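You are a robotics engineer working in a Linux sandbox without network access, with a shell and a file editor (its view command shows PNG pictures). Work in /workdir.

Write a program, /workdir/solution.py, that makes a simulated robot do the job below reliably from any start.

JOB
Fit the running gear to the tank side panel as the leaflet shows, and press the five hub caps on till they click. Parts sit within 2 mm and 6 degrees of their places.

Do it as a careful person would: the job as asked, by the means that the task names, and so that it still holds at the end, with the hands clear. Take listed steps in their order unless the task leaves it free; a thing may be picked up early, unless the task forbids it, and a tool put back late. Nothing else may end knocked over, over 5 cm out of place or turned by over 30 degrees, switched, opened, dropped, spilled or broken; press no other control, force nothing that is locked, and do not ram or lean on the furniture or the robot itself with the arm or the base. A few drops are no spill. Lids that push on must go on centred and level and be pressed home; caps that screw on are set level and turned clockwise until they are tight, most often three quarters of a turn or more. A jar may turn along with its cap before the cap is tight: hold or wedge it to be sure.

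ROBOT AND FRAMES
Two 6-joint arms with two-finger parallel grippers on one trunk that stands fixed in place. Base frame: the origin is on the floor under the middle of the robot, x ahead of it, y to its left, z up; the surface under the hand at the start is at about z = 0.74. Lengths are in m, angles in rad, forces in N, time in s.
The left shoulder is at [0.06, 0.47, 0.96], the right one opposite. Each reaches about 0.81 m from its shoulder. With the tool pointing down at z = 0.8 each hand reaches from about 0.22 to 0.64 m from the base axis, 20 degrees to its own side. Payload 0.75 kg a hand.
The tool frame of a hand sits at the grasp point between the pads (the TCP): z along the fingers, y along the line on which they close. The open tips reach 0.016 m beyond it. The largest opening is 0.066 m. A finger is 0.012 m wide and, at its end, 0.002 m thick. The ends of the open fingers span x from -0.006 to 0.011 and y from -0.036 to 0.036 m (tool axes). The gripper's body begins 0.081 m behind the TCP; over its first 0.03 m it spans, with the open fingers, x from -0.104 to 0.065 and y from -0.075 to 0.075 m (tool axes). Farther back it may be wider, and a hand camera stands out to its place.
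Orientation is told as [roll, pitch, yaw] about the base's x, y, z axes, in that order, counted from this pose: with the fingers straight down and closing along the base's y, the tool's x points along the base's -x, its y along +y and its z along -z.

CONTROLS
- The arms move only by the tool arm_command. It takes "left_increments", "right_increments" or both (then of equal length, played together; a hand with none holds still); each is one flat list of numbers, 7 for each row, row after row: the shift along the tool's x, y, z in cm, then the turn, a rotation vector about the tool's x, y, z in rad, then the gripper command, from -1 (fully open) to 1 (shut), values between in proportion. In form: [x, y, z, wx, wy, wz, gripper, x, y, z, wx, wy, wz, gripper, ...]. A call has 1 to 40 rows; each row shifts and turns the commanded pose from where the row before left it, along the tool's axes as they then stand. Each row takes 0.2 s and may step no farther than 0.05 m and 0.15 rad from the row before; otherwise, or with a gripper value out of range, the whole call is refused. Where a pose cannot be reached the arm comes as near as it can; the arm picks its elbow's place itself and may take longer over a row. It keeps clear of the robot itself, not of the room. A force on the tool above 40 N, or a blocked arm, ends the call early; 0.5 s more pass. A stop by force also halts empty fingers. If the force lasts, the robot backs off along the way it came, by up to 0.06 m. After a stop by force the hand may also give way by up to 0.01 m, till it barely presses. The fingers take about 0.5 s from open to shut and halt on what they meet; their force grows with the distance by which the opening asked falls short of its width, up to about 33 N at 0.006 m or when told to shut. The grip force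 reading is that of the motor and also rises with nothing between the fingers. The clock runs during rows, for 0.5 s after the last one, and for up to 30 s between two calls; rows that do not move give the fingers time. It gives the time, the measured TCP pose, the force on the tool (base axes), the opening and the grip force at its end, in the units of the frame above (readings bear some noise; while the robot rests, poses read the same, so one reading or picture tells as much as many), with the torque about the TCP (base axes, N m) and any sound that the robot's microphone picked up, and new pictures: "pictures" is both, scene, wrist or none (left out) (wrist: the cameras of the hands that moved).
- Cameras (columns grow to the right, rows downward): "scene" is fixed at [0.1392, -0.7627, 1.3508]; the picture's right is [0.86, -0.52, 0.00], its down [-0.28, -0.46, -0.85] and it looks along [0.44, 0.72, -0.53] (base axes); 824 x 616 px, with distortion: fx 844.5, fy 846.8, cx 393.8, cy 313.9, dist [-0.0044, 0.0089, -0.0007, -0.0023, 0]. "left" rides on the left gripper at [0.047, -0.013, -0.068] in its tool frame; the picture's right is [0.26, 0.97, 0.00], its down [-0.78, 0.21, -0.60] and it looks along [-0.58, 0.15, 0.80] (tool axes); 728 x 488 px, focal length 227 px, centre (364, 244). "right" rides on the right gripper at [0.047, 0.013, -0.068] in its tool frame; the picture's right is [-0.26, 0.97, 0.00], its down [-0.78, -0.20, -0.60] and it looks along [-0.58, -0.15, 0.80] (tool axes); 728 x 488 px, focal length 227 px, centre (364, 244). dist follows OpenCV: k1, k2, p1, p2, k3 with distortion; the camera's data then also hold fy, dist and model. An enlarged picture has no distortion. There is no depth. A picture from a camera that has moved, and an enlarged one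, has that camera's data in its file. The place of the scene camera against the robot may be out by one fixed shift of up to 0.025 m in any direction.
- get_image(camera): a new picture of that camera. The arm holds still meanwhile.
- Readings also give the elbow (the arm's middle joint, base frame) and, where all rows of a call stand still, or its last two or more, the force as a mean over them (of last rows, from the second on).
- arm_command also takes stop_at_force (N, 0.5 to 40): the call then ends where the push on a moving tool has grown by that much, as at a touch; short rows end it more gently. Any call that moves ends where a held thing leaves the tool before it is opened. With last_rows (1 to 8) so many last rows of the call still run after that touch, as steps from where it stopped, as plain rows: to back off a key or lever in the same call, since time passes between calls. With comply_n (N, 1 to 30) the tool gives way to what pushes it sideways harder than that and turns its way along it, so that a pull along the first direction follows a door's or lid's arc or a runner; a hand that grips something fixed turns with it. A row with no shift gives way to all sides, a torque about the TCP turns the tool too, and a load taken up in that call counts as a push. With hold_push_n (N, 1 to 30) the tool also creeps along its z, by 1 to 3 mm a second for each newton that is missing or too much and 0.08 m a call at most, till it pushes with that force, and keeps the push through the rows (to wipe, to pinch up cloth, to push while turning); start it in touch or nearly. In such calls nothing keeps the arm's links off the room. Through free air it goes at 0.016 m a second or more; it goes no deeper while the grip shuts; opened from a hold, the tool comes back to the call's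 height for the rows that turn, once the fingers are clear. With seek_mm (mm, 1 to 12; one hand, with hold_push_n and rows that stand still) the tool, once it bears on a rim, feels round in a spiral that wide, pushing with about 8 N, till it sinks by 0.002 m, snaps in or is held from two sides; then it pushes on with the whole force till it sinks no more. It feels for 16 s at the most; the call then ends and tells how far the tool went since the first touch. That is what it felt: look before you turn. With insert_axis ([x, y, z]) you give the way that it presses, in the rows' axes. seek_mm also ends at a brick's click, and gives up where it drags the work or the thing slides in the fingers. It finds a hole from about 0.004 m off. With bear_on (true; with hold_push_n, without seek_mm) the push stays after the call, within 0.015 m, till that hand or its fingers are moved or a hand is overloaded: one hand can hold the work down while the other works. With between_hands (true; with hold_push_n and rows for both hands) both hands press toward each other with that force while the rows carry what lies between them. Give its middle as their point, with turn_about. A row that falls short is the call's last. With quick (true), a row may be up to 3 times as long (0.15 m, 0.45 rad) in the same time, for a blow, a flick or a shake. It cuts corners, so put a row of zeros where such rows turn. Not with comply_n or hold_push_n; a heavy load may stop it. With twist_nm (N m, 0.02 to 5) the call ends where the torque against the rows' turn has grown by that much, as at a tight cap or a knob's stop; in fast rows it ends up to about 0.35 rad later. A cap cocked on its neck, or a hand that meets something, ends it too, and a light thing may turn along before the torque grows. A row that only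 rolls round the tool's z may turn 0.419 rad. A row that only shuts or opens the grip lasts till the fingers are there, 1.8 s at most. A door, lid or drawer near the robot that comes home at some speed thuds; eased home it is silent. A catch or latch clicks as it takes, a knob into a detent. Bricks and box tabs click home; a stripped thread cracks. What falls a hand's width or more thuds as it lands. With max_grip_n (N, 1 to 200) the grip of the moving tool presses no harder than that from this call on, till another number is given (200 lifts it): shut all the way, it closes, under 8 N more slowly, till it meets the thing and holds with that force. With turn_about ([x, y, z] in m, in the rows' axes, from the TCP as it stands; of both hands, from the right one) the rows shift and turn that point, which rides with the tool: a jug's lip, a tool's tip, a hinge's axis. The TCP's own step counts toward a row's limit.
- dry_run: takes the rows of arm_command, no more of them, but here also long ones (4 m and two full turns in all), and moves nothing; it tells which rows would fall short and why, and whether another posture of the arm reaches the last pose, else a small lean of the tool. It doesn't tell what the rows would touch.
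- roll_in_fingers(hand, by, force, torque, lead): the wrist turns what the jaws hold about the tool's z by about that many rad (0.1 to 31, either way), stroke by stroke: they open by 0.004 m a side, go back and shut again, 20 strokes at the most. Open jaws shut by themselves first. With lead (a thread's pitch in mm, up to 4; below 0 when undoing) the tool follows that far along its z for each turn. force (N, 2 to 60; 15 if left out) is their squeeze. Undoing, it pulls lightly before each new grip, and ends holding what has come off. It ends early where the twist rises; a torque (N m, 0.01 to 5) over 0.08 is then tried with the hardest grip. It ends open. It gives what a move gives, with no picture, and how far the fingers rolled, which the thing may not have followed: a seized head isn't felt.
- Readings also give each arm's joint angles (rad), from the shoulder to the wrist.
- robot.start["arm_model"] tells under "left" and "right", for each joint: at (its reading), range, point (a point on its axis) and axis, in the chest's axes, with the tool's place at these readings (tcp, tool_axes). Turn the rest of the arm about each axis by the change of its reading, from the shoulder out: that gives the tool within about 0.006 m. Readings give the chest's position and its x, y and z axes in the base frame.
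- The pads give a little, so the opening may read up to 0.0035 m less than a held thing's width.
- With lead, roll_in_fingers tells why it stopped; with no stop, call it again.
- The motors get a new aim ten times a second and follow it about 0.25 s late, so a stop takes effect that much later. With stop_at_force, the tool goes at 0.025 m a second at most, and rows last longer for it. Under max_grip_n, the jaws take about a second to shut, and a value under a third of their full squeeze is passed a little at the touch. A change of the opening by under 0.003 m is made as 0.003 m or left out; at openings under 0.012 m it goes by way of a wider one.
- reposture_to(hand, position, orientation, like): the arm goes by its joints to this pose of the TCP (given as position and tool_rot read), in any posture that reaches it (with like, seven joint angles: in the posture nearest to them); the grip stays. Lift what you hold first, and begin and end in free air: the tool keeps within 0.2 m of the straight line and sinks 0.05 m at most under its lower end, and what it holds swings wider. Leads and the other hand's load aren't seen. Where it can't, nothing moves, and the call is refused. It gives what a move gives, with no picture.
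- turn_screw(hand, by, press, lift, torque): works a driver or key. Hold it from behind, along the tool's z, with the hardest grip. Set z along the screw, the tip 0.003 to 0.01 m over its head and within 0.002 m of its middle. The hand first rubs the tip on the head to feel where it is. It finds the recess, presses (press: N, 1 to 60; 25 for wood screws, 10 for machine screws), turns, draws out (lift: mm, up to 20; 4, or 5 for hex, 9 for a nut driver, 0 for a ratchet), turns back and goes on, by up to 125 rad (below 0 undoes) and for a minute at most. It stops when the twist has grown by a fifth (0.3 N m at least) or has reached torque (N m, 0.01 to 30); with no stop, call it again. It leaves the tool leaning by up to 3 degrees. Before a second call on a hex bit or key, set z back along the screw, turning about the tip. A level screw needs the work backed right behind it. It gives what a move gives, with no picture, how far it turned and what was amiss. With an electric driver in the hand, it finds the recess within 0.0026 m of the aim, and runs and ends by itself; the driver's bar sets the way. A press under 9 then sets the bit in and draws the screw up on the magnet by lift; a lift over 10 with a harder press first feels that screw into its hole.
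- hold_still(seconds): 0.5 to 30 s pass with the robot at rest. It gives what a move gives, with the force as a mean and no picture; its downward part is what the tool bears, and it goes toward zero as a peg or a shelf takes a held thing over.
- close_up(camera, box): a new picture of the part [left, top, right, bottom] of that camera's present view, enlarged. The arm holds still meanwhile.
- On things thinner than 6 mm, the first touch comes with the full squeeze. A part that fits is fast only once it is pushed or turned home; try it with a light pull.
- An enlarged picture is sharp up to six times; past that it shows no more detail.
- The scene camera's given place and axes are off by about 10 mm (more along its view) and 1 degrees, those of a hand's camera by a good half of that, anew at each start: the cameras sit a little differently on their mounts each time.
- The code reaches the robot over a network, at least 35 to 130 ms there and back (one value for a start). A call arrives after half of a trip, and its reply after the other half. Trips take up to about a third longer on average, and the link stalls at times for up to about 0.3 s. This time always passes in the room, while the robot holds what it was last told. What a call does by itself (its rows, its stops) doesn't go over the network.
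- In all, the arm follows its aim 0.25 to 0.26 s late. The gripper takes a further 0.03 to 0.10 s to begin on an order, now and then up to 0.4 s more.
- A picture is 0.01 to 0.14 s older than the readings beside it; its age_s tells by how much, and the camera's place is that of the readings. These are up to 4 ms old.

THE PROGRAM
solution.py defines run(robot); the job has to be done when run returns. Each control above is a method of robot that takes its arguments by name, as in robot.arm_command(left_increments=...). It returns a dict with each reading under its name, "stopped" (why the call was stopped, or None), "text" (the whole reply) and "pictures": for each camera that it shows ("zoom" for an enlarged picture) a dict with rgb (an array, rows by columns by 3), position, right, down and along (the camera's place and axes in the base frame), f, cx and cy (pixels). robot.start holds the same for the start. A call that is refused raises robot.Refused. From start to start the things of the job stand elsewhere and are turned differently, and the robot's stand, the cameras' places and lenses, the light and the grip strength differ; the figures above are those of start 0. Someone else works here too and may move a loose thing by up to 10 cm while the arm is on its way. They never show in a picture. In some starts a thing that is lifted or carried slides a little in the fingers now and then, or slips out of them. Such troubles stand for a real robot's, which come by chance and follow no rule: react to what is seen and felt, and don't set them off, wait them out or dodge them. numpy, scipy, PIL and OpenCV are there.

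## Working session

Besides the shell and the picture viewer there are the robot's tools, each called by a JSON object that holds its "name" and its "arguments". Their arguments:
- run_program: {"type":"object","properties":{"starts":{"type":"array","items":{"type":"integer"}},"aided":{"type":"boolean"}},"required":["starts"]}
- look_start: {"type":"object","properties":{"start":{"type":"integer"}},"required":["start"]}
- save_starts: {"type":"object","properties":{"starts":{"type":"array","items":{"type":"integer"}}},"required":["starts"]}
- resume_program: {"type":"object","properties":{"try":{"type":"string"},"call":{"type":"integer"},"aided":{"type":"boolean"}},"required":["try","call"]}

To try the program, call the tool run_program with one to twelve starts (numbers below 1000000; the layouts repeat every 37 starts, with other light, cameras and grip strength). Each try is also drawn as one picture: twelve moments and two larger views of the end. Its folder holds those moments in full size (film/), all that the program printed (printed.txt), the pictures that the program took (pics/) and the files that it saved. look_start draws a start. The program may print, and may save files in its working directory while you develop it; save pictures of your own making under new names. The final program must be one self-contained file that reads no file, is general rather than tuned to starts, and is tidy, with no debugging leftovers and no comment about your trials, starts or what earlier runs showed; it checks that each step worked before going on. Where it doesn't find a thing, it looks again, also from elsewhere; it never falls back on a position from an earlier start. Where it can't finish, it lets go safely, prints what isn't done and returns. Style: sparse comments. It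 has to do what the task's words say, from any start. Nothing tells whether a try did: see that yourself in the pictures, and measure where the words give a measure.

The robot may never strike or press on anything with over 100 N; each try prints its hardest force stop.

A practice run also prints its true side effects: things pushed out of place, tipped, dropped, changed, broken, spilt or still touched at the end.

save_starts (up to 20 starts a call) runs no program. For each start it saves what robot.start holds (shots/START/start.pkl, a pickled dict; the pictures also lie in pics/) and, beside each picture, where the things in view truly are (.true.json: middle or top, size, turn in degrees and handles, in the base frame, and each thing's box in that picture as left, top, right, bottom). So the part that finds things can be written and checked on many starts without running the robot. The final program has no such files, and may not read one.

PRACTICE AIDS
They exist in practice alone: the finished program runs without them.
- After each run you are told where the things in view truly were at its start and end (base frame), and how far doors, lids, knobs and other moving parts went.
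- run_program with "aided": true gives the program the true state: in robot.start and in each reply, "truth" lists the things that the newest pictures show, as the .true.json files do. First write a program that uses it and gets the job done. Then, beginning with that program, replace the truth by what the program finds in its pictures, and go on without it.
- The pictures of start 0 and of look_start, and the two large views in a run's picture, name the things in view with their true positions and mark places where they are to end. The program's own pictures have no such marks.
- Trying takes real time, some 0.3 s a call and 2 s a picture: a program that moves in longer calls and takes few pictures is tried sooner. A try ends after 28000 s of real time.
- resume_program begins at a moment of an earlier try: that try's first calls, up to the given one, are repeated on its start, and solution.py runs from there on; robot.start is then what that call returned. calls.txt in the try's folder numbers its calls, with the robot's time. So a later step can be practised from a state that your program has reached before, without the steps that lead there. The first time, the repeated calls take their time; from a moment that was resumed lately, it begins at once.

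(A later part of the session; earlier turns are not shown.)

```bash
cd /workdir/dev/src; cat f_bench.py
```

```text
# ---------------------------------------------------------------- the bench, and planning on it

PITCH_STEP = np.radians(4.5)
PITCHES = np.arange(80) * PITCH_STEP
LEANS = np.arange(-12, 13) * PITCH_STEP
AZIMUTHS = np.radians(np.arange(0, 360, 10.0))
STANCES = leaning(AZIMUTHS[:, None], LEANS)
LEAFLET_SLOPE = np.radians(20)
TRUNK_EDGE = np.array([0.09, 0, -0.12])  # the slab that the arms stand on, from a shoulder
HOVER = 0.05
CARRY_HEIGHT = 0.058


def strain(q, stretch=0.38, leeway=0.0):
    """How awkward a posture is; infinite where the arm cannot be trusted to hold it."""
    waist, lift, elbow, roll, pitch, spin = np.moveaxis(np.abs(q), -1, 0)
    able = (elbow > stretch) & (lift < 1.4 + leeway) & (pitch > 0.3 - 4 * leeway)
    able &= np.max([elbow - 2.5, waist - 1.6, roll - 1.9, pitch - 2.05, spin - 2.9], 0) < 4 * leeway
    cost = 0.3 * roll + 0.35 * spin + np.maximum([2.5 * (0.8 - elbow), 2.5 * (0.6 - pitch), pitch - 1.7, 20 * (lift - 1.33)], 0).sum(0)
    return np.where(able, cost, np.inf)


def grasps(part, shallow=0.0, ahead=0.0):
    """Tool poses that would grip a part, by azimuth and lean, and the way up from them."""
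    kind = part.kind
    if abs(part.axis[2]) < 0.64:
        up = unit(UP - part.axis * part.axis[2])
        frame, depth = np.c_[part.axis, np.cross(up, part.axis), up], 5.5 * MM
    else:
        up = part.axis * np.sign(part.axis[2])
        frame, depth = swing(UP, up), kind.height / 2 - (3.5 if kind.height > 0.015 else 2.3) * MM
    tips = np.c_[np.interp(LEANS, (-0.5, 0, 0.5), (-2, 3, 6)) * MM, 0 * LEANS, TIP + 0 * LEANS]
    tips += ahead * np.sin(LEANS)[:, None] * np.c_[np.cos(LEANS), 0 * LEANS, -np.sin(LEANS)]
    return pose(frame, part.middle - (depth - shallow) * up) @ STANCES @ pose(p=-tips), up


def pitch_of(axis):
    """How far the fingers lean against a part's axis, which is given in the tool's frame."""
    return np.arctan2(-axis[..., 0], -axis[..., 2])


def pitch_index(pitch):
    return np.rint(pitch / PITCH_STEP).astype(int) % len(PITCHES)


def opening_for(kind, slack=0.013):
    return min(2 * kind.radius + slack, OPENING)


class Bench:
    """What is known to stand on the table."""

    def __init__(self):
        self.leaflet = self.panel = None
        self.boxes = [(np.eye(4), np.r_[BOARD_HALF + 0.06, 0.045])]
        self.pins, self.loose, self.mounted = [], [], []

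    def place_panel(self, frame):
        self.panel = frame
        self.pins = [Part(kind, apply(frame, np.array([x, y, 0]) * MM)) for kind, x, y in PINS]
        self.boxes = [(frame, np.array([0.034, 0.203, 0.005])), (frame @ pose(p=(-0.012, 0, 0)), np.array([0.016, 0.135, 0.009]))]

    def mask_before(self, view, part):
        """Blanks out what stands between the camera and a part."""
        sight = norm((part.middle - view.eye)[:2])
        for thing in self.pins + self.loose + self.mounted:
            if not overlap(thing, part) and norm((thing.middle - view.eye)[:2]) < sight and thing.rim()[:, 2].max() > part.lowest + MM:
                hide(view, thing.rim(), 0.5 * MM)
        return view

    def mask_known(self, view, plate):
        """Blanks out what is known not to be a loose part."""
        frame, half = self.leaflet
        card = [(x, y, z) for x, z in ((0, -BOARD_THICKNESS), (0.095, 0.26)) for y in np.linspace(-half, half, 40)]
        hide(view, apply(frame, np.array(card)), MM)
        if plate:
            hide(view, apply(self.panel, np.array([(x, y, z) for x, y in PLATE for z in (0, 0.006)])), 0.5 * MM)
        for thing in self.pins + self.mounted:
            hide(view, thing.rim(), 0.5 * MM)

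    def from_things(self, points, skip):
        least, most = points.min(0) - 0.06, points.max(0) + 0.06
        gaps = [outside(*(np.abs(apply(np.linalg.inv(frame), points)) - half).T) for frame, half in self.boxes]
        gaps += [thing.distance(points) for thing in self.pins + self.loose + self.mounted
                 if thing is not skip and np.all((thing.middle > least) & (thing.middle < most))]
        return np.min(gaps, 0)

    def distance(self, points, skip=None):
        x, y, z = np.moveaxis(points, -1, 0)
        gap = np.minimum(z + BOARD_THICKNESS, outside(np.abs(x) - BOARD_HALF[0], np.abs(y) - BOARD_HALF[1], z))
        if self.leaflet:
            frame, half = self.leaflet
            behind, along, _ = np.moveaxis(apply(np.linalg.inv(frame), points), -1, 0)
            face = (z + BOARD_THICKNESS) * np.sin(LEAFLET_SLOPE) - behind * np.cos(LEAFLET_SLOPE)
            gap = np.minimum(gap, outside(face - 4 * MM, z - 0.27, np.abs(along) - half))
        low = z < 0.08
        if low.any():
            gap[low] = np.minimum(gap[low], self.from_things(points[low], skip))
        return gap

    def room(self, arm, tools, opening, skip=None, laden=False):
        points, need = hand_points(opening, arm.mount[:3, 3])
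        if laden:
            points = np.r_[points, arm.load.rim(), [arm.load.foot]]
            need = np.pad(need, (0, len(points) - len(need)))
        points = apply(tools, points)
        ahead, _, above = np.moveaxis(points - arm.shoulder - TRUNK_EDGE, -1, 0)
        return (np.minimum(self.distance(points, skip), outside(ahead, above) - 0.028) - need).min(-1)

    def rate(self, arm, tools, opening, skip=None, up=UP, extra=0.0):
        """Cost of each tool pose, which the hand is to reach in a straight line."""
        cost = extra + np.zeros(tools.shape[:-2])
        able = np.isfinite(cost)
        cost[able] += np.maximum(strain(arm.solve(tools[able])), strain(arm.solve(shifted(tools[able], HOVER * up)), 0.3))
        able = np.isfinite(cost)
        if able.any():
            room = np.minimum(*(self.room(arm, shifted(tools[able], height * up), opening, skip) for height in (0, 0.012)))
            cost[able] += np.where(room < -3 * MM, np.inf, 2.5 * np.exp(-np.maximum(room, -3 * MM) / (1.5 * MM)))
        for failed in arm.failures:
            turned = 3 - (tools[..., :3, :3] * failed[:3, :3]).sum((-1, -2))
            cost += 4 * np.exp(-(norm(tools[..., :2, 3] - failed[:2, 3]) / 0.04) ** 2 - turned / 0.4 ** 2)
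        return cost + 0.8 * angle_between(tools[..., :3, 2], -UP) ** 2

    def route(self, arm, goal):
        """Joint targets that lead to the goal, arched as far as is needed to stay clear."""
        t = np.linspace(0, 1, 13)[:, None]
        line = arm.goal + t * (goal - arm.goal)
        paths = [line + np.sin(np.pi * t) * np.array([0, -lift, fold, 0, 0, 0])
                 for lift, fold in ((0, 0), (0.03, 0.01), (0.06, 0.03), (0.15, 0.15), (0.3, 0.4), (0.5, 0.6))]
        rooms = np.array([self.room(arm, arm.predict(path), arm.width, laden=bool(arm.held)) for path in paths])
        wanted = min(0.02, rooms[0, 0], rooms[0, -1]) - 2 * MM
        return list(paths[np.argmax(np.minimum(rooms.min(1), wanted))][1:])

    def vantage(self, arms, point, distance, unlike=()):
        """The arm and tool pose that show a point just above the gap between the fingers, unlike in earlier views."""
        choices = []
        for arm in arms:
            camera = arm.mount[:3, 3]
            sight = camera + distance * unit(np.array([0.012, 0, TIP]) - camera)
            tools = shifted(STANCES, point).reshape(-1, 4, 4) @ pose(p=-sight)
            slant = tools[:, :3, :3] @ unit(camera - sight)
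            cost = strain(arm.solve(tools)) + 2 * angle_between(slant, UP)
            for view in unlike:
                cost += 8 * np.maximum(0.55 - angle_between(slant, unit(view.eye - point)), 0)
            able = np.isfinite(cost)
            if able.any():
                cost[able] += np.where(self.room(arm, tools[able], OPENING) < 0.008, np.inf, 0)
            choices.append((cost.min(), arm, tools[cost.argmin()]))
        cost, arm, tool = min(choices, key=lambda choice: choice[0])
        return (arm, tool) if np.isfinite(cost) else (None, None)


Grasp = collections.namedtuple('Grasp', 'cost arm tool up opening')


class Plan:
    """What it costs to get a part to its seat, for each hand and each pitch at which it may hold the part.

    A part that cannot go there at once is set down on the mat (upright, on its side or upside down) and taken anew.
    """
    RELAY = 2.5
    # penalty, share of the part's height by which the grip is shallower, reach beyond its middle, slack in the opening
    VARIANTS = (0, 0, 0, 0.016), (1.5, 0, 0.005, 0.009), (1.5, 0.2, 0, 0.016), (3, 0.2, 0.005, 0.009)

    def __init__(self, bench, arms, part, seat):
        self.bench, self.arms, self.part, self.seat, self.spots = bench, arms, part, seat, None
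        self.slides = (0,) if part.kind is CAP else (0, 0.005, 0.01)
        self.direct = {arm: np.full(len(PITCHES), np.inf) for arm in arms}
        for arm in arms:
            self.direct[arm][pitch_index(LEANS)] = self.mounting(arm, grasps(seat)[0]).min((0, 1))
        self.onward, self.indirect, self.crosswise = dict(self.direct), {}, dict.fromkeys(arms, np.inf)

    def mounting(self, arm, tools):
        """Cost of bringing the part home in these tool poses, by how far it is left to slide down its pin."""
        return np.array([1.5 * self.bench.rate(arm, shifted(tools, slide * UP), opening_for(self.part.kind), self.part) + 200 * slide
                         for slide in self.slides])

    def add_relays(self):
        if self.spots is not None:
            return
        kind = self.part.kind
        spots = np.array(list(itertools.product(np.arange(-0.105, 0.12, 0.05), np.arange(-0.33, 0.34, 0.06), (0,))))
        free = self.bench.from_things(spots + 0.005 * UP, self.part) - kind.radius
        self.spots, crowding = spots[free > 0.015], np.exp(-free[free > 0.015] / 0.03)
        self.table = {arm: np.array([self.bench.rate(arm, grasps(Part(kind, spot))[0], opening_for(kind), self.part) + cost
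                                     for spot, cost in zip(self.spots, crowding)]) for arm in self.arms}
        axes = np.c_[-np.sin(PITCHES), 0 * PITCHES, -np.cos(PITCHES)]
        for _ in range(4):
            upright, ahead, inverted, behind = np.min([[(self.table[arm] + self.onward[arm][pitch_index(LEANS + k * np.pi / 2)]).min(2).T
                                                        for k in range(4)] for arm in self.arms], 0)
            lying = np.minimum(ahead, np.roll(behind, len(AZIMUTHS) // 2, 0))
            self.resting = self.RELAY + np.array(np.broadcast_arrays(upright.min(0), lying, inverted.min(0)))
            for arm in self.arms:
                self.indirect[arm] = np.array([self.setting_down(arm, axis).min() for axis in axes])
                self.onward[arm] = np.minimum(self.direct[arm], self.indirect[arm])
                self.crosswise[arm] = self.setting_down(arm, np.array([0, 1.0, 0])).min()

    def insist_on_relay(self):
        self.add_relays()
        self.onward = self.indirect

    def setting_down(self, arm, axis):
        """Cost by spot and stance for a part held with this axis, which may still have to fall into its rest."""
        x, y, z = np.moveaxis(STANCES[..., :3, :3] @ axis, -1, 0)
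        tilt = np.arccos(np.clip(z, -1, 1))
        rest, heading = np.rint(tilt / (np.pi / 2)).astype(int), np.rint(np.arctan2(y, x) / AZIMUTHS[1]).astype(int)
        fall = (tilt - rest * np.pi / 2) / np.radians(np.where((rest == 0) & (self.part.kind is CAP), 32, 13))
        later = np.moveaxis(self.resting[rest, heading], -1, 0)
        return self.table[arm] + np.minimum(later, 100) + 3 * fall ** 2 + 100 * (np.abs(fall) > 1)

    def grasp(self):
        kind, best = self.part.kind, Grasp(np.inf, None, None, None, None)
        for penalty, shallow, ahead, slack in self.VARIANTS:
            tools, up = grasps(self.part, shallow * kind.height, ahead)
            tools = tools.reshape(-1, 4, 4)
            axis = self.part.axis @ tools[:, :3, :3]
            skew = np.abs(axis[:, 1])
            for arm in self.arms:
                onward = np.where(skew < 0.2, self.onward[arm][pitch_index(pitch_of(axis))], self.crosswise[arm] + 2)
                onward += 8 * skew * np.sqrt(np.maximum(1 - skew ** 2, 0)) + penalty
                opening = opening_for(kind, slack + (3 * MM if abs(self.part.axis[2]) < 0.64 and slack < 0.01 else 0))
                cost = self.bench.rate(arm, tools, opening, self.part, up, np.where(onward < best.cost - 1, onward, np.inf))
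                if cost.min() < best.cost:
                    best = Grasp(cost.min(), arm, tools[cost.argmin()], up, opening)
        if self.spots is None and not best.cost < min(cost.min() for cost in self.direct.values()) + self.RELAY + 4:
            self.add_relays()
            return self.grasp()
        return best

    def mount(self, arm):
        """The cost of mounting the held part at once, the tool pose that seats it, and how far it is left to slide."""
        load = arm.load
        tools = pose(p=self.seat.foot) @ turn(2, np.radians(np.arange(0, 360, 5.0))) @ pose(swing(load.axis, UP)) @ pose(p=-load.foot)
        cost = self.mounting(arm, tools)
        slide, azimuth = np.unravel_index(cost.argmin(), cost.shape)
        return cost.min() if abs(load.axis[1]) < 0.2 else np.inf, tools[azimuth], self.slides[slide]

    def relay(self, arm):
        """The cost of going by way of the mat, and the tool pose that sets the held part down there."""
        self.add_relays()
        cost = self.setting_down(arm, arm.load.axis)
        spot, azimuth, lean = np.unravel_index(cost.argmin(), cost.shape)
        stance = STANCES[azimuth, lean]
        part = arm.load.moved(stance)
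        tips = apply(stance, finger_points(arm.width, 1, np.array([TIP])))[:, 2].min()
        return cost.min(), shifted(stance, self.spots[spot] - np.r_[part.middle[:2], min(part.lowest, tips - 0.5 * MM)])
```

```bash
cd /workdir/dev/src; cat c_shapes.py d_find.py
```

```text
# ---------------------------------------------------------------- shapes, and fitting them to edges in pictures

class Round:
    """A body of revolution, in mm.

    Each ring is (radius, height, slopes of the two faces that meet there, weight). A wall is given by the radius and
    height at its two ends. Walls, and rings of negative weight, show only where they form the silhouette.
    """

    def __init__(self, name, radius, height, rings, walls):
        self.name, self.radius, self.height = name, radius * MM, height * MM
        samples = []
        for r, z, low, high, weight in rings:
            count = 48 if r > 5 else 24
            samples += [(r * MM, z * MM, np.radians(low), np.radians(high), (i + 0.5) * 2 * np.pi / count, 0, weight)
                        for i in range(count)]
        for (r0, z0, r1, z1), side in itertools.product(walls, (1, -1)):
            slope = np.arctan2(r0 - r1, z1 - z0)
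            count = 2 * int(np.clip(np.hypot(r1 - r0, z1 - z0) / 2, 2, 8))
            samples += [(r * MM, z * MM, slope, slope, 0, side, 1) for r, z in np.linspace((r0, z0), (r1, z1), count + 2)[1:-1]]
        *self.samples, weights = np.array(samples).T
        self.weights, self.crease = np.abs(weights), weights > 0

    def outline(self, foot, axis, eye):
        """Edge points, their directions and whether they show, for many poses at once."""
        r, z, low, high, angle, side = self.samples
        rise = ((eye - foot) * axis).sum(1, keepdims=True)
        out = eye - foot - rise * axis + 1e-9
        far = norm(out)[:, None]
        axes = np.stack([out / far, np.cross(axis, out / far), axis], 1)
        grazing = (r - np.tan(low * np.abs(side)) * (rise - z)) / far
        angle = np.where(side == 0, angle, side * np.arccos(np.clip(grazing, -1, 1)))
        cos, sin = np.cos(angle), np.sin(angle)
        lower, upper = (np.cos(s) * (far * cos - r) + np.sin(s) * (rise - z) for s in (low, high))
        shown = (lower * upper < 0) | (self.crease & (lower > 0.15 * np.hypot(far, rise)))
        points = foot[:, None] + np.stack([r * cos, r * sin, z + 0 * cos], -1) @ axes
        along = np.where((side == 0)[:, None], np.stack([-sin, cos, 0 * cos], -1),
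                         np.stack([-np.sin(low) * cos, -np.sin(low) * sin, np.cos(low) + 0 * cos], -1)) @ axes
        return points, along, np.where(side == 0, shown, np.abs(grazing) < 0.9)


def wheel(name, radius, height, face, groove):
    rings = [(r, height, 90, 90, 1) for r in (4.5, 8.0, *face, radius - 0.75)]
    rings += [(radius, height - 0.8, 0, 45, 1), (radius, 0.8, 0, 0, 0.5)] + [(radius, z, 0, 0, 0.5) for z in groove]
    return Round(name, radius, height, rings, [(radius, 0.8, radius, groove[0]), (radius, groove[1], radius, height - 0.8)])


COVER = Round('final drive cover', 17, 10, [(4.5, 10, 90, 90, 1), (16.85, 9.85, 0, 90, 1), (17, 0.3, 0, 0, 1)], [(17, 0.3, 17, 9.7)])
DRIVE = wheel('drive wheel', 20, 20, (16.0, 17.0), (7.4, 12.6))
IDLER = wheel('idler wheel', 15.5, 20, (12.5,), (7.4, 12.6))
RUBBER = wheel('rubber-tyred wheel', 26, 22, (20.5, 21.5), (8.2, 13.8))
STEEL = wheel('steel-rimmed wheel', 25, 22, (21.6, 22.7), (8.2, 13.8))
CAP = Round('hub cap', 8, 12.4,
            [(8, 9.4, 0, 44, 1), (6.1, 11.4, 44, 76, -1), (8, 6.6, 0, 0, 0.3), (7.9, 0.2, -90, 0, 1), (2.5, 0, -90, -90, 1)],
            [(8, 0.2, 8, 9.4), (8, 9.4, 6.1, 11.4), (6.1, 11.4, 2, 12.4)])
AXLE = Round('axle', 3, 37, [(3, 31.2, 0, 90, 1), (2, 36, 0, 45, 0.5), (1, 37, 45, 90, 1)], [(3, 10, 3, 31), (2, 32, 2, 36)])
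DRIVE_PIN = Round('drive pin', 3, 34, [(2.8, 33.5, 0, 60, 1)], [(3, 6, 3, 33)])
IDLER_PIN = Round('idler pin', 3, 32, [(2.8, 31.5, 0, 60, 1), (8, 11, 0, 90, 0.5)], [(3, 12, 3, 31)])


class Part:
    def __init__(self, kind, foot, axis=UP):
        self.kind, self.foot, self.axis = kind, np.array(foot, float), np.array(axis, float)

    @property
    def middle(self):
        return self.foot + self.axis * self.kind.height / 2

    @property
    def tilt(self):
        return angle_between(self.axis, UP)

    @property
    def lowest(self):
        return self.middle[2] - self.kind.height / 2 * abs(self.axis[2]) - self.kind.radius * np.sin(self.tilt)

    def moved(self, T):
        return Part(self.kind, apply(T, self.foot), T[:3, :3] @ self.axis)

    def raised(self, by):
        return Part(self.kind, self.foot + by * UP, self.axis)

    def become(self, other):
        self.kind, self.foot, self.axis = other.kind, other.foot, other.axis

    def rim(self):
        angle = np.arange(16) * np.pi / 8
        ring = self.foot + self.kind.radius * np.c_[np.cos(angle), np.sin(angle), 0 * angle] @ swing(UP, self.axis).T
        return np.r_[ring, ring + self.kind.height * self.axis]

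    def distance(self, points):
        d = points - self.middle
        along = d @ self.axis
        return outside(np.sqrt(np.maximum((d * d).sum(-1) - along ** 2, 0)) - self.kind.radius,
                       np.abs(along) - self.kind.height / 2)


Fit = collections.namedtuple('Fit', 'part score share')


def outside(*gaps):
    """Distance from a solid, given how far a point lies beyond each of its faces."""
    gaps = np.array(gaps)
    return np.sqrt((np.maximum(gaps, 0) ** 2).sum(0)) + np.minimum(gaps.max(0), 0)


OPENING = 0.066
TIP = 0.016
# tool z, the finger's two sides in tool x, its thickness
FINGER = np.array([(16, -4.5, 8.5, 2), (-28, -17, 18, 22), (-46, -24, 34, 30), (-81, -22, 24, 30)]) * MM


def finger_points(opening, side, levels):
    back, front, thick = (np.interp(-levels, -FINGER[:, 0], column) for column in FINGER.T[1:])
    return np.concatenate([np.c_[x, side * (opening / 2 + y), levels]
                           for x in (back, (back + front) / 2, front) for y in (0 * thick, thick)])


def hand_points(opening, camera):
    """Points on a hand, and the room that each should have."""
    levels = np.array([16, 10, 3, -5, -15, -26, -38, -50, -65]) * MM
    fingers = np.concatenate([finger_points(opening, side, levels) for side in (1, -1)])
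    rail = list(itertools.product((-0.03, 0.03), np.linspace(-0.075, 0.075, 7), (-0.081,)))
    housing = [(x, y, z) for x, z in ((-0.118, -0.123), (-0.106, -0.097), (-0.085, -0.106), (-0.06, -0.117))
               for y in (-0.03, -0.01, 0.01, 0.03)]
    body = np.r_[rail, housing]
    points = np.r_[fingers, body, [camera + (0.009, 0, -0.013), (0, 0, -0.14), (0, 0, -0.2)]]
    return points, np.r_[0.5 * MM + 0.08 * (TIP - fingers[:, 2]), np.full(len(body), 8 * MM), 0.016, 0.05, 0.05]


def candidates(start, x):
    """Poses near a start: x holds shifts of the middle, then how far the axis tips about y and toward y."""
    forward = unit(np.cross(start.axis, (1e-4, 1, 0)))
    axis = unit(start.axis + x[:, 3:] @ np.array([forward, np.cross(start.axis, forward)]))
    return start.middle + x[:, :3] - axis * start.kind.height / 2, axis


def traced(view, kind, foot, axis):
    points, along, facing = kind.outline(foot, axis, view.eye)
    uv = view.pixels(points)
    return uv, unit(view.pixels(points + 1e-4 * along) - uv)[..., ::-1] * (1, -1), kind.weights * (facing & view.shows(uv))


def olive_contrast(view, uv, sigma):
    """How much greener it is inside than outside the convex hull of each set of points."""
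    outward = turn(2, np.arange(48) * np.pi / 24)[:, :2, 0].astype(np.float32)
    corners = np.take_along_axis(uv, (outward @ np.swapaxes(np.float32(uv), 1, 2)).argmax(2)[..., None], 1)
    sides = np.roll(corners, -1, 1) - corners
    middle, step = corners + sides / 2, sigma * unit(sides)[..., ::-1] * (1, -1)
    inside, beyond = (sample(view.tones(sigma), middle + way * step)[..., 3] for way in (-1, 1))
    length = norm(sides) * view.shows(middle)
    return ((inside - beyond) * length).sum(1) / np.maximum(length.sum(1), 0.5 * norm(sides).sum(1))


def edge_score(views, kind, foot, axis, blur):
    """How well each pose's outline lies on edges. The caps are dark, so their colour has to help."""
    total = 0
    for view in views:
        sigma = 2 ** (np.rint(2 * np.log2(max(blur * view.f / view.depth(foot[0]), 0.7))) / 2)
        uv, normal, weight = traced(view, kind, foot, axis)
        step = sample(view.tones(sigma), uv + sigma * normal) - sample(view.tones(sigma), uv - sigma * normal)
        step = norm((step[..., :3] * (weight > 0)[..., None]).reshape(len(foot), -1, 2, 3).mean(2))
        total = total + ((step / (step + 0.35) - 0.2) * weight.reshape(len(foot), -1, 2).mean(2)).sum(1) / kind.weights.sum()
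        if kind is CAP:
            total = total + 0.15 * olive_contrast(view, uv, sigma)
    return total


def search(views, start, doubt, rng):
    """Finds the pose whose outline lies best on edges, narrowing a cloud of guesses."""
    mean, cover = np.zeros(5), np.diag(doubt ** 2)
    for blur in np.array([1.0, 1.0, 0.7, 0.7, 0.5, 0.5, 0.35, 0.35, 0.25]) * MM:
        x = np.r_[mean[None], mean + rng.standard_normal((149, 5)) @ np.linalg.cholesky(cover).T]
        score = edge_score(views, start.kind, *candidates(start, x), blur) - 0.002 * ((x / doubt) ** 2).sum(1)
        best = x[np.argsort(-score)[:16]]
        mean, cover = best[:6].mean(0), 0.25 * cover + 1.1 * np.cov(best.T)
    return mean


def polish(views, start, doubt, x):
    """Pulls the outline onto the nearest edges; also tells what share of it has found one."""
    offsets = np.arange(-6, 6.1, 0.5)
    nudge = np.array([1e-5, 1e-5, 1e-5, 1e-3, 1e-3])
    for window in (2.5, 2.0, 1.5, 1.2, 1.0):
        A, b, found, seen = np.diag(doubt ** -2.0), -x / doubt ** 2, 0, 1e-9
        for view in views:
            uv, normal, weight = traced(view, start.kind, *candidates(start, x + np.r_[np.zeros((1, 5)), np.diag(nudge)]))
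            n, weight = normal[0], weight[0]
            line = uv[0, :, None] + offsets[:, None] * n[:, None]
            colours = sum(sample(view.smooth, line + aside * n[:, None, ::-1] * (1, -1)) for aside in (-1.5, 0, 1.5)) / 3
            slope = norm(colours[:, 2:] - colours[:, :-2])
            rows = np.arange(len(slope))
            peaks = (slope[:, 1:-1] >= slope[:, :-2]) & (slope[:, 1:-1] > slope[:, 2:])
            i = 1 + np.argmax(peaks * np.sqrt(slope[:, 1:-1]) * np.exp(-0.5 * (offsets[2:-2] / window) ** 2), 1)
            before, peak, after = slope[rows, i - 1], slope[rows, i], slope[rows, i + 1]
            error = offsets[i + 1] + 0.25 * (after - before) / np.maximum(2 * peak - before - after, 1e-3)
            firm = peak ** 2 / (peak ** 2 + 9) * peaks[rows, i - 1]
            J = (((uv[1:] - uv[0]) * n).sum(-1) / nudge[:, None]).T
            JW = J.T * (0.3 * weight * firm / (1 + (1.5 * error / window) ** 2) ** 2)
            A, b = A + JW @ J, b + JW @ error
            found, seen = found + (weight * firm * (np.abs(error) < 1.2)).sum(), seen + weight.sum()
        x = x + np.linalg.solve(A, b)
    return x, found / max(seen, 0.25 * start.kind.weights.sum())


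def fit(views, starts, doubt, tries=2):
    """The best pose near any of the starts, with its score and the share of its outline that the pictures bear out."""
    rng, results = np.random.default_rng(0), []
    for start in starts:
        for x in [np.zeros(5)] + [search(views, start, doubt, rng) for _ in range(tries)]:
            x, share = polish(views, start, doubt, x)
            foot, axis = candidates(start, x[None])
            score = edge_score(views, start.kind, foot, axis, 0.2 * MM)[0] - 0.002 * ((x / doubt) ** 2).sum()
            results.append(Fit(Part(start.kind, foot[0], axis[0]), score + 0.1 * share, share))
    return max(results, key=lambda result: result.score)


def doubt_of(shift, tip):
    return np.r_[np.broadcast_to(shift, 3) * MM, np.broadcast_to(tip, 2)]


def hide(view, points, margin):
    uv = view.pixels(points[view.depth(points) > 0.004])
    if len(uv) > 2:
        hull = cv2.convexHull(np.clip(uv, -2e4, 2e4).astype(np.int32))
        cv2.fillConvexPoly(view.hidden, hull, 255)
        cv2.polylines(view.hidden, [hull], True, 255, max(1, int(2 * margin * view.f / 0.09)))


# ---------------------------------------------------------------- finding things by their colours

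UNSEEN, BLUE, WOOD, GREEN, RED, GREY, DARK, OTHER = range(8)
CELL = 1.5 * MM
CHART = np.stack(np.meshgrid(np.arange(-0.24, 0.33, CELL), np.arange(-0.52, 0.52, CELL), (0.0,), indexing='ij'), -1)[:, :, 0]

# rings on each part's face: inner and outer radius in mm, their colours, the share that is expected to have them
MARKINGS = {
    RUBBER: [(6, 19, [GREEN], 0.9), (22.5, 25.5, [GREY, DARK], 0.7)],
    STEEL: [(6, 23, [GREY], 0.85), (32, 36, [BLUE, WOOD, GREEN], 0.8)],
    DRIVE: [(6, 14, [GREEN], 0.9), (17, 19.5, [GREY], 0.7), (25, 28, [BLUE, WOOD], 0.6)],
    COVER: [(6, 15, [RED], 0.9)],
    IDLER: [(6, 14, [GREEN], 0.95), (18.5, 22, [BLUE, WOOD], 0.6)],
    CAP: [(0, 6, [GREEN], 0.9), (12, 15, [BLUE, WOOD, GREY, DARK], 0.85)],
}
GREEN_WHEELS = RUBBER, DRIVE, IDLER

# the side panel in its own frame, in mm: the plate's outline and the pins, from the drive end on
PLATE = np.array([(8, 189), (20.5, 177), (20.5, -177), (8, -189), (-20.5, -150), (-20.5, 165)]) * MM
PINS = [(DRIVE_PIN, 4.5, 168.7), *((AXLE, -19.5, y) for y in (116.4, 62.3, 8.2, -56.2, -112.4)), (IDLER_PIN, 4.5, -168.7)]
SWING_ARM = np.array([(-7, 1), (1, 7), (21, -17), (13, -25)]) * MM
LEAFLET_HALF = 0.21


def colours(view):
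    warm, cool, bright = view.hues
    yellowish = cool < -0.51
    rules = [(view.hidden > 0, UNSEEN), (cool < -1.05, OTHER), (warm > 0.85, RED), (cool > -0.17, BLUE),
             (yellowish & (warm < 0.42) & (view.smooth[..., 0] < 215), GREEN), (yellowish & (bright > -0.9), WOOD), (bright < -0.35, DARK)]
    return np.select(*zip(*rules), GREY).astype(np.uint8)


def colours_at(view, labels, points, reach=0.42):
    uv = np.clip(view.pixels(points), -1e4, 1e4).astype(np.float32)
    sight = view.eye - points
    clear = (view.depth(points) > 0.02) & (norm(sight) < np.minimum(reach, 2.2 * sight[..., 2]))
    return cv2.remap(labels, uv, None, cv2.INTER_NEAREST) * clear


def evidence(views, points, wanted, reach=0.42):
    """Between -1 and 1: whether the views show this colour at the points."""
    seen = np.array([colours_at(view, colours(view), points, reach) for view in views])
    return ((2 * (seen == wanted).sum(0) - (seen != UNSEEN).sum(0)) / ((seen != UNSEEN).sum(0) + 0.3)).astype(np.float32)


def find_board(views):
    """The middle of the board, which is a crossing of major grid lines, or None if that is not plain yet."""
    points = np.stack(np.meshgrid(np.arange(0.005, 1, 0.01), np.arange(-0.895, 0.9, 0.01), (0.0,), indexing='ij'), -1)[:, :, 0]
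    squares = evidence(views, points, BLUE, 0.55).reshape(20, 5, 36, 5).mean((1, 3))
    scores = cv2.matchTemplate(squares, np.ones(np.rint(2 * BOARD_HALF / MAJOR).astype(int), np.float32), cv2.TM_CCORR)
    second, best = np.sort(scores.ravel())[-2:]
    corner = np.array(np.unravel_index(scores.argmax(), scores.shape)) * MAJOR - (0, 0.9)
    say('board', corner + BOARD_HALF, best, second)  #D
    return np.r_[corner + BOARD_HALF, 0] if best > 15 and best > second + 1.5 else None


def locate(chart, patches, angles):
    """Lays a pattern of weighted polygons over the chart; gives how well and in what pose it matches best."""
    best = (-np.inf, None)
    for angle in angles:
        corners = [polygon @ turn(2, angle)[:2, :2].T / CELL for polygon, _ in patches]
        half = np.abs(np.concatenate(corners)).max(0).astype(int) + 1
        pattern = np.zeros(2 * half + 1, np.float32)
        for polygon, (_, weight) in zip(corners, patches):
            cv2.fillPoly(pattern, [np.rint(16 * (polygon + half)[:, ::-1]).astype(np.int32)], weight, shift=4)
        scores = cv2.filter2D(chart, -1, pattern / np.abs(pattern).sum(), borderType=cv2.BORDER_CONSTANT)
        if scores.max() > best[0]:
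            best = scores.max(), shifted(turn(2, angle), CHART.reshape(-1, 3)[scores.argmax()]), angle
    return best


def rectangle(x0, x1, y):
    return np.array([(x0, -y), (x1, -y), (x1, y), (x0, y)])


def find_panel(views):
    chart = evidence(views, CHART + 0.004 * UP, GREEN)
    patches = [(rectangle(-0.035, 0.035, 0.2), -1), (PLATE, 1)]
    patches += [(SWING_ARM + np.array([x, y]) * MM, -1) for kind, x, y in PINS if kind is AXLE]
    angle = locate(chart, patches, np.radians(np.arange(0, 360, 3.0)))[2]
    score, frame, _ = locate(chart, patches, angle + np.radians(np.arange(-2, 2.1, 0.25)))
    say('panel', score, frame[:3, 3] * 1e3, np.degrees(_))  #D
    return frame if score > 0.45 else None


def find_leaflet(views):
    """The middle of the leaflet's foot, with x pointing behind it."""
    chart = evidence(views, CHART - BOARD_THICKNESS * UP, GREY) * (CHART[..., 0] > BOARD_HALF[0] - 0.03).astype(np.float32)
    patches = [(rectangle(-0.015, 0.015, LEAFLET_HALF + 0.025), -1), (rectangle(0, 0.015, LEAFLET_HALF), 1)]
    score, frame, _ = locate(chart, patches, np.radians(np.arange(-30, 30.1, 1.5)))
    say('leaflet', score, frame[:3, 3] * 1e3, np.degrees(_))  #D
    return frame if score > 0.35 else None


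def floor_at(point):
    return 0.0 if np.all(np.abs(point[:2]) < BOARD_HALF) else -BOARD_THICKNESS


def spot_parts(view, least):
    """The loose parts that a view seems to show, each with a score; all are taken to be upright."""
    labels, found = colours(view), []
    spread = norm(np.moveaxis(np.mgrid[-25:26, -25:26], 0, -1)) * CELL / MM
    for kind, rings in MARKINGS.items():
        face = CHART + (kind.height - 4 * MM) * UP
        chart, score = colours_at(view, labels, face), 1
        for i, (inner, outer, wanted, expected) in enumerate(rings):
            ring = np.float32((spread >= inner) & (spread <= outer))
            shown, right = (cv2.filter2D(np.float32(mask), -1, ring / ring.sum()) for mask in (chart > 0, np.isin(chart, wanted)))
            share = right / np.maximum(shown, 0.6 if i else 0.9)
            score = score * np.minimum(share / expected, 0.9 + 0.1 * share)
        score = cv2.GaussianBlur(score, (0, 0), 1)
        for at in zip(*np.nonzero((score > least) & (score == ndimage.maximum_filter(score, 15)))):
            sight = face[at] - view.eye
            top = view.eye + sight * (floor_at(face[at]) + kind.height - 1 * MM - view.eye[2]) / sight[2]
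            found.append((float(score[at]), Part(kind, np.r_[top[:2], floor_at(top)])))
    kept = []
    for score, part in sorted(found, key=lambda pair: -pair[0] - 8 * pair[1].kind.radius):
        if not any(overlap(part, other, 6 * MM) for _, other in kept):
            kept.append((score, part))
    return kept


def overlap(a, b, margin=0.0):
    return norm((a.middle - b.middle)[:2]) < max(a.kind.radius, b.kind.radius) + margin


def lying(spot, kind, eye, tilts, floor):
    """Ways in which a part may lie, tilted by these angles in degrees, so that it shows where the spot does."""
    sight, parts = spot.foot + spot.kind.height * UP - eye, []
    for tilt in np.radians(tilts):
        for heading in np.arange(8 if np.sin(tilt) > 0.01 else 1) * np.pi / 4:
            part = Part(kind, np.zeros(3), (turn(2, heading) @ turn(1, tilt))[:3, 2])
            part = part.raised(floor - part.lowest)
            top = part.middle + kind.height / 2 * (part.axis if kind is not CAP and tilt < 1 else UP)
            parts.append(part.moved(pose(p=eye + sight * (top[2] - eye[2]) / sight[2] - top)))
    return parts


def identify(zooms, spot):
    """What truly lies at a spot that the colours have pointed out in the last of the pictures, and how."""
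    kinds = GREEN_WHEELS if spot.kind in GREEN_WHEELS else [spot.kind]
    floor = min(floor_at(point) for point in spot.rim() * 1.02)
    fits = []
    for tilts in ((0, 180, 40, 90), (20, 65, 135)) if spot.kind is CAP else ((0,), (18,), (45, 90)):
        for kind in kinds:
            starts = lying(spot, kind, zooms[-1].eye, tilts, spot.foot[2] if tilts == (0,) else floor)
            fits.append(fit(zooms, starts, doubt_of((2.5, 2.5, 4), 0.15), 1 if len(starts) > 1 else 3))
            say('   ', kind.name[:6], tilts, '%.3f %.2f tilt %.0f' % (fits[-1].score, fits[-1].share, np.degrees(fits[-1].part.tilt)))  #D
        best = max(fits, key=lambda found: found.score)
        if best.share > 0.72:
            break
    return best


def at_rest(part):
    """Sets a part exactly upright if it is nearly so and has level ground under it."""
    floor = floor_at(part.middle)
    if part.tilt < (0.3 if part.kind is CAP else 0.08) and abs(part.foot[2] - floor) < 2.5 * MM:
        return Part(part.kind, np.r_[part.middle[:2], floor])
    return part
```

```bash
cd /workdir/dev/src; cat b_grid.py; cat ../sub.py; cat ../ev.py
```

```text
# ---------------------------------------------------------------- cameras and the mat's grid

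class View:
    """A picture with the pose of its camera."""

    def __init__(self, picture, T, white=None):
        self.rgb, self.f, self.T = picture['rgb'], picture['f'], T
        self.centre = np.array([picture['cx'], picture['cy']]) - 0.5
        self.size = np.array(self.rgb.shape[1::-1])
        self.fixed = False
        self.hidden = np.pad(np.zeros(self.size[::-1] - 8, np.uint8), 4, constant_values=255)
        self.smooth = cv2.GaussianBlur(self.rgb.astype(np.float32), (0, 0), 0.8)
        self.blurred = {}
        if white is None:
            mat = self.smooth[blue_mask(self.rgb)]
            white = np.median(mat, 0) if len(mat) > 500 else MAT_COLOUR
        self.white = white

    @property
    def eye(self):
        return self.T[:3, 3]

    def depth(self, points):
        return (points - self.eye) @ self.T[:3, 2]

    def pixels(self, points):
        q = (points - self.eye) @ self.T[:3, :3]
        return q[..., :2] / np.maximum(q[..., 2:], 1e-4) * self.f + self.centre

    def rays(self, uv):
        return np.concatenate([(uv - self.centre) / self.f, np.ones(uv.shape[:-1] + (1,))], -1)

    def shows(self, uv):
        return sample(self.hidden, uv, 255) == 0

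    def hues(self):
        """Redness, blueness and brightness, with the mat for a white card."""
        red, green, blue = np.moveaxis(np.log((self.smooth + 4) / np.float32(self.white + 4)), -1, 0)
        return red - green, blue - green, green

    def tones(self, sigma):
        """The blurred picture on a log scale; a fourth channel tells how olive green it is."""
        if sigma not in self.blurred:
            warm, cool, _ = self.hues
            olive = np.clip((-0.38 - cool) / 0.2, 0, 1) * np.clip((0.48 - warm) / 0.12, 0, 1)
            tones = cv2.GaussianBlur(np.dstack([self.rgb, olive]), (0, 0), sigma)
            tones[..., :3] = np.log(tones[..., :3] + 20)
            self.blurred[sigma] = tones
        return self.blurred[sigma]


def sample(image, uv, outside=0):
    flat = np.clip(uv, -1e4, 1e4).astype(np.float32).reshape(-1, uv.shape[-2], 2)
    values = cv2.remap(image, flat, None, cv2.INTER_LINEAR, borderValue=(outside,) * 4)
    return values.reshape(uv.shape[:-1] + image.shape[2:])


def blue_mask(rgb):
    r, g, b = cv2.split(cv2.GaussianBlur(rgb, (0, 0), 1.2).astype(np.float32))
    return (b > 1.25 * r + 6) & (b > 1.08 * g) & (g > 1.12 * r) & (b > 45)


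def grid_marks(view):
    """Points on the mat's light lines: their rays, the planes through their lines, and their strengths."""
    mat = cv2.morphologyEx(blue_mask(view.rgb).astype(np.uint8), cv2.MORPH_CLOSE, np.ones((3, 3), np.uint8))
    mat = cv2.erode(mat, np.ones((9, 9), np.uint8), borderValue=0) > 0
    grey = np.log(view.rgb.astype(np.float32) @ np.float32([0.5, 0.4, 0.1]) + 8)
    gx, gy, xx, xy, yy = (ndimage.gaussian_filter(grey, 1.2, order=order)
                          for order in ((0, 1), (1, 0), (0, 2), (1, 1), (2, 0)))
    power = np.maximum(np.hypot((xx - yy) / 2, xy) - (xx + yy) / 2, 0) * mat
    angle = np.arctan2(cv2.GaussianBlur(-2 * power * xy, (0, 0), 3), cv2.GaussianBlur(power * (yy - xx), (0, 0), 3)) / 2
    nx, ny = np.cos(angle), np.sin(angle)
    bend = -(xx * nx * nx + 2 * xy * nx * ny + yy * ny * ny)
    offset = (gx * nx + gy * ny) / np.maximum(bend, 1e-6)
    y, x = np.nonzero(mat & (bend > 0.003) & (np.abs(offset) * np.maximum(np.abs(nx), np.abs(ny)) <= 0.55))
    if len(x) < 150:
        return None
    best = np.argsort(-bend[y, x])[:7000]
    at = y[best], x[best]
    rays = view.rays(np.c_[at[1] + nx[at] * offset[at], at[0] + ny[at] * offset[at]])
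    planes = unit(np.cross(rays, np.c_[-ny[at], nx[at], 0 * nx[at]]))
    return rays, planes, np.minimum(bend[at] / np.percentile(bend[at], 90), 1.3)


def sort_marks(marks, R):
    """Keeps the marks that run along a grid direction and tells the axis that each lies across."""
    rays, planes, strength = marks
    tilt = np.abs(planes @ R.T)[:, :2]
    good = (tilt.min(1) < 0.12) & (unit(rays) @ R[2] < -0.2)
    return rays[good], tilt.argmax(1)[good], strength[good]


def level_on_grid(marks, R):
    _, planes, strength = marks
    for scale in (0.15, 0.1, 0.07, 0.05, 0.04, 0.03, 0.03, 0.02, 0.02):
        normals = planes @ R.T
        along = np.eye(3)[np.abs(normals[:, :2]).argmin(1)]
        error, J = (normals * along).sum(1), np.cross(normals, along)
        JW = J.T * (strength / (1 + (error / scale) ** 2)) ** 2
        R = expm(-np.linalg.solve(JW @ J + 1e-3 * np.eye(3), JW @ error)) @ R
    return R


def place_on_grid(marks, R, guess):
    """The camera's place that suits the grid's spacing and lies nearest to the guess."""
    rays, across, strength = sort_marks(marks, R)
    d = rays @ R.T
    slope = d[np.arange(len(d)), across] / -d[:, 2]
    weight = strength ** 2 / (1 + (norm(d[:, :2]) / d[:, 2] / 2) ** 4)
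    step = MAJOR / 100
    comb = sum(share * np.exp(-0.5 * (off_line(np.arange(100) * step, period) / max(0.8 * MM, 0.006 * guess[2])) ** 2)
               for period, share in ((MAJOR, 1), (MINOR, 0.3)))
    comb = np.conj(np.fft.rfft(comb - comb.mean()))
    best = (-np.inf, guess)
    for height in np.arange(max(guess[2] - 0.03, 0.015), guess[2] + 0.03, 0.003 * guess[2]):
        score, place = 0, np.r_[guess[:2], height]
        for axis in (0, 1):
            mine = across == axis
            counts = np.bincount(np.rint((guess[axis] + height * slope[mine]) / step).astype(int) % 100, weight[mine], 100)
            match = np.fft.irfft(np.fft.rfft(counts) * comb, 100)
            score += match.max() / np.sqrt(counts.sum() + 1e-9)
            place[axis] -= off_line(match.argmax() * step, MAJOR)
        best = max(best, (score, place), key=lambda pair: pair[0])
    return best[1]


def off_line(x, period):
    return (x + period / 2) % period - period / 2


def fit_grid(marks, f, guess, sure=False):
    """Refines a camera pose; gives None unless the marks then lie on the grid.

    The strongest marks have to lie on its major lines, unless the guess is sure to be nearer than half a small square.
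    """
    rays, across, strength = sort_marks(marks, guess[:3, :3])
    if min((across == 0).sum(), (across == 1).sum()) < 40:
        return None
    rows, T = np.arange(len(rays)), guess
    prior = np.diag(np.repeat([0.05 / MM, 10.0], 3) ** 2)
    coarse = [(MINOR if sure else MAJOR, scale) for scale in (6, 4, 3, 2, 1.5, 1)]
    for period, scale in coarse + [(MINOR, scale) for scale in (1, 0.7, 0.5, 0.4, 0.4)]:
        d = rays @ T[:3, :3].T
        reach = -T[2, 3] / d[:, 2]
        G = np.eye(3)[across]
        G[:, 2] = -d[rows, across] / d[:, 2]
        pixel = norm((G @ T[:3, :3])[:, :2]) * reach / f
        error = off_line((T[:3, 3] + d * reach[:, None])[rows, across], period) / pixel
        J = np.c_[G, np.cross(d, G) * reach[:, None]] / pixel[:, None]
        JW = J.T * (strength ** (2 if period == MAJOR else 1) / (1 + (error / scale) ** 2) ** 2 * (period / pixel > 4 * scale))
        step = -np.linalg.solve(JW @ J + prior, JW @ error + prior @ difference(guess, T))
        T = pose(expm(step[3:]) @ T[:3, :3], T[:3, 3] + step[:3])
    near = np.abs(error) < 0.8
    line = np.rint((T[:3, 3] + d * reach[:, None])[rows, across] / MINOR) % 5
    for axis in (0, 1):
        mine = across == axis
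        weights = [strength[mine & near & (line == i)] for i in range(5)]
        astray = not sure and np.argmax([w.sum() / (len(w) + 10) for w in weights])
        if astray or np.average(near[mine], weights=strength[mine] ** 2) < 0.85:
            return None
    return T


def localise(view, doubt):
    """Corrects the view's pose by the grid; the doubt is how far off its place may be."""
    marks, guess = grid_marks(view), view.T
    if marks is None:
        return

    def attempts():
        yield fit_grid(marks, view.f, guess)
        if doubt < MINOR:
            yield fit_grid(marks, view.f, guess, sure=True)
        yield fit_grid(marks, view.f, pose(guess[:3, :3], place_on_grid(marks, guess[:3, :3], guess[:3, 3])))
        for nudge in [(0, 0, 0), (0, 0, 0.12), (0, 0, -0.12), *itertools.product((0.08, -0.08), (0.08, -0.08), (0,))]:
            R = level_on_grid(marks, expm(nudge) @ guess[:3, :3])
            yield fit_grid(marks, view.f, pose(R, place_on_grid(marks, R, guess[:3, 3])))

    for T in attempts():
        if T is None:
            continue
        T[:2, 3] = guess[:2, 3] + off_line(T[:2, 3] - guess[:2, 3], MAJOR)
        if norm(T[:3, 3] - guess[:3, 3]) < doubt and norm(difference(guess, T)[3:]) < 0.02 + 6 * doubt:
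            view.T, view.fixed = T, True
            return
def sub(f,a,b):
    f='/workdir/dev/src/'+f;s=open(f).read();assert s.count(a)==1,(f,a,s.count(a));open(f,'w').write(s.replace(a,b))
def between(f,a,b,new):
    """replaces from the start of a up to (not including) b; b None = end of file"""
    f='/workdir/dev/src/'+f;s=open(f).read();assert s.count(a)==1,(f,a,s.count(a));i=s.index(a);j=len(s) if b is None else s.index(b,i+1);open(f,'w').write(s[:i]+new+s[j:])
# ev.py RUN [pattern]: summary of the logs of a run_program call
import sys,glob,re,pickle,numpy as np
for r in sorted(glob.glob('/workdir/runs/%s_*'%sys.argv[1]),key=lambda r:int(r.split('start')[-1])):
    L=open(r+'/log.txt').read().split('\n');n=int(r.split('start')[-1])
    c=lambda p:sum(bool(re.search(p,l)) for l in L)
    print('== %d (layout %d)'%(n,n%37),L[-2] if len(L)>1 else '','| picks',c('^pick'),'setdown',c('^set down'),'nothing',c('^nothing'),'over',c(' over '),'snap',c('heard snap'),'unfixed',c('UNFIXED'),'|',open(r+'/printed.txt').read().strip()[-200:])
    for l in L:
        if re.search(sys.argv[2] if len(sys.argv)>2 else 'SETBACK|STOPPED|early|heard [^s]',l):print('    ',l[:190])
```

```bash
cd /workdir/dev; python3 ev.py 016 'XXXX' | cut -c1-200; cat t33.py; cat t34.py
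```

```text
== 75 (layout 1) calls 765 time 874.7 cpu 167 | picks 15 setdown 1 nothing 0 over 86 snap 5 unfixed 1 | All parts are fitted and the caps have clicked.
== 76 (layout 2) calls 1506 time 1936.5 cpu 489 | picks 21 setdown 6 nothing 0 over 197 snap 5 unfixed 0 | All parts are fitted and the caps have clicked.
== 77 (layout 3) calls 744 time 888.9 cpu 145 | picks 17 setdown 1 nothing 0 over 64 snap 5 unfixed 1 | All parts are fitted and the caps have clicked.
== 78 (layout 4) calls 747 time 992.4 cpu 231 | picks 16 setdown 2 nothing 2 over 53 snap 5 unfixed 0 | All parts are fitted and the caps have clicked.
== 79 (layout 5) calls 654 time 890.1 cpu 204 | picks 14 setdown 1 nothing 0 over 54 snap 5 unfixed 1 | All parts are fitted and the caps have clicked.
== 80 (layout 6) calls 740 time 868.3 cpu 154 | picks 14 setdown 1 nothing 0 over 81 snap 5 unfixed 0 | All parts are fitted and the caps have clicked.
== 81 (layout 7) calls 11162 time 11290.4 cpu 2734 | picks 90 setdown 61 nothing 89 over 2217 snap 1 unfixed 0 | Not fitted: hub cap, hub cap, hub cap, hub cap
== 82 (layout 8) calls 11181 time 11757.7 cpu 2589 | picks 91 setdown 55 nothing 72 over 2406 snap 1 unfixed 0 | Not fitted: drive wheel, hub cap, hub cap, hub cap, hub cap
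== 83 (layout 9) calls 6771 time 22213.9 cpu 8231 | picks 50 setdown 18 nothing 160 over 327 snap 0 unfixed 3 | Not fitted: rubber-tyred wheel, rubber-tyred wheel, steel-rimmed wheel, steel-rimmed whe
== 84 (layout 10) calls 758 time 847.4 cpu 148 | picks 15 setdown 1 nothing 0 over 89 snap 5 unfixed 0 | All parts are fitted and the caps have clicked.
== 85 (layout 11) calls 679 time 823.5 cpu 150 | picks 13 setdown 0 nothing 1 over 72 snap 5 unfixed 0 | All parts are fitted and the caps have clicked.
== 86 (layout 12) calls 921 time 1002.0 cpu 197 | picks 15 setdown 2 nothing 1 over 100 snap 5 unfixed 2 | All parts are fitted and the caps have clicked.
# t33.py RUN [max call]: changes of the panel's true pose
import pickle,sys,glob
for r in sorted(glob.glob('/workdir/runs/%s*'%sys.argv[1])):
    d=pickle.load(open(r+'/log.pkl','rb'));last=None;out=[]
    for k,(n,kw,rep) in enumerate(d['calls'][:int(sys.argv[2]) if len(sys.argv)>2 else None],1):
        for t in rep.get('truth') or []:
            if 'panel' in t['name']:
                s=([round(c*1e3) for c in t['centre']],t['yaw'],t.get('tilt'))
                if last is None or max(abs(a-b) for a,b in zip(s[0],last[0]))>1 or s[1]!=last[1] or abs(s[2]-last[2])>0: out.append('%d:%s y%.0f t%d'%(k,s[0],s[1],s[2]));last=s
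    print(r[-7:],' '.join(out[:24]))
import glob,re,sys,numpy as np
np.set_printoptions(precision=2,suppress=True,linewidth=170)
def vec(s): return np.array([float(x) for x in s.split()])
rows=[];caps=[];seat=[];nover=[]
for r in sorted(sum([glob.glob('/workdir/runs/%s_*'%a) for a in sys.argv[1:]],[])):
    n=int(r.split('start')[-1]);L=open(r+'/log.txt').read().split('\n')
    for l in L:
        if n in(81,82,83,76) and re.search('SETBACK the (cap|part does|part has left)',l): break
        m=re.match(r'mount (\w+).*\[(.*?)\] cost.*\[(.*)\]',l)
        if m: kind=m.group(1);q=vec(m.group(3));first=True;c=0
        m=re.match(r'  over \[(.*)\]',l)
        if m: over=vec(m.group(1));c+=1
        m=re.match(r'  (in|press 6) \[(.*?)\]',l)
        if m:
            v=vec(m.group(2));R=np.array([[np.cos(q[0]),np.sin(q[0])],[-np.sin(q[0]),np.cos(q[0])]])
            (rows if m.group(1)=='in' else caps).append(np.r_[R@over[:2],over[2],R@v[:2],v[2],np.sign(q[0]),q[2],kind in('final','drive','idler')]);nover.append(c)
        m=re.match(r'  SEATED (\w+).*\[(.*?)\] tilt (\S+) (\S+)',l)
        if m: seat.append((m.group(1),vec(m.group(2)),float(m.group(3)),float(m.group(4))))
for name,A,lim in(('wheels',np.array(rows),-8),('caps',np.array(caps),3)):
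    bad=A[:,5]>lim;print(name,len(A),'bad',bad.sum());d=A[:,3:5]-A[:,:2]
    print(' over mean',A[:,:3].mean(0),'sd',A[:,:3].std(0),' shift mean',d.mean(0),'sd',d.std(0),'in',A[~bad,3:6].mean(0),A[~bad,3:6].std(0));print(A[bad])
print('overs',np.bincount(nover))
for k in set(s[0] for s in seat):
    A=np.array([np.r_[s[1],s[2],s[3]] for s in seat if s[0]==k]);print(k,len(A),A.mean(0),A.std(0),A.min(0),A.max(0))
```

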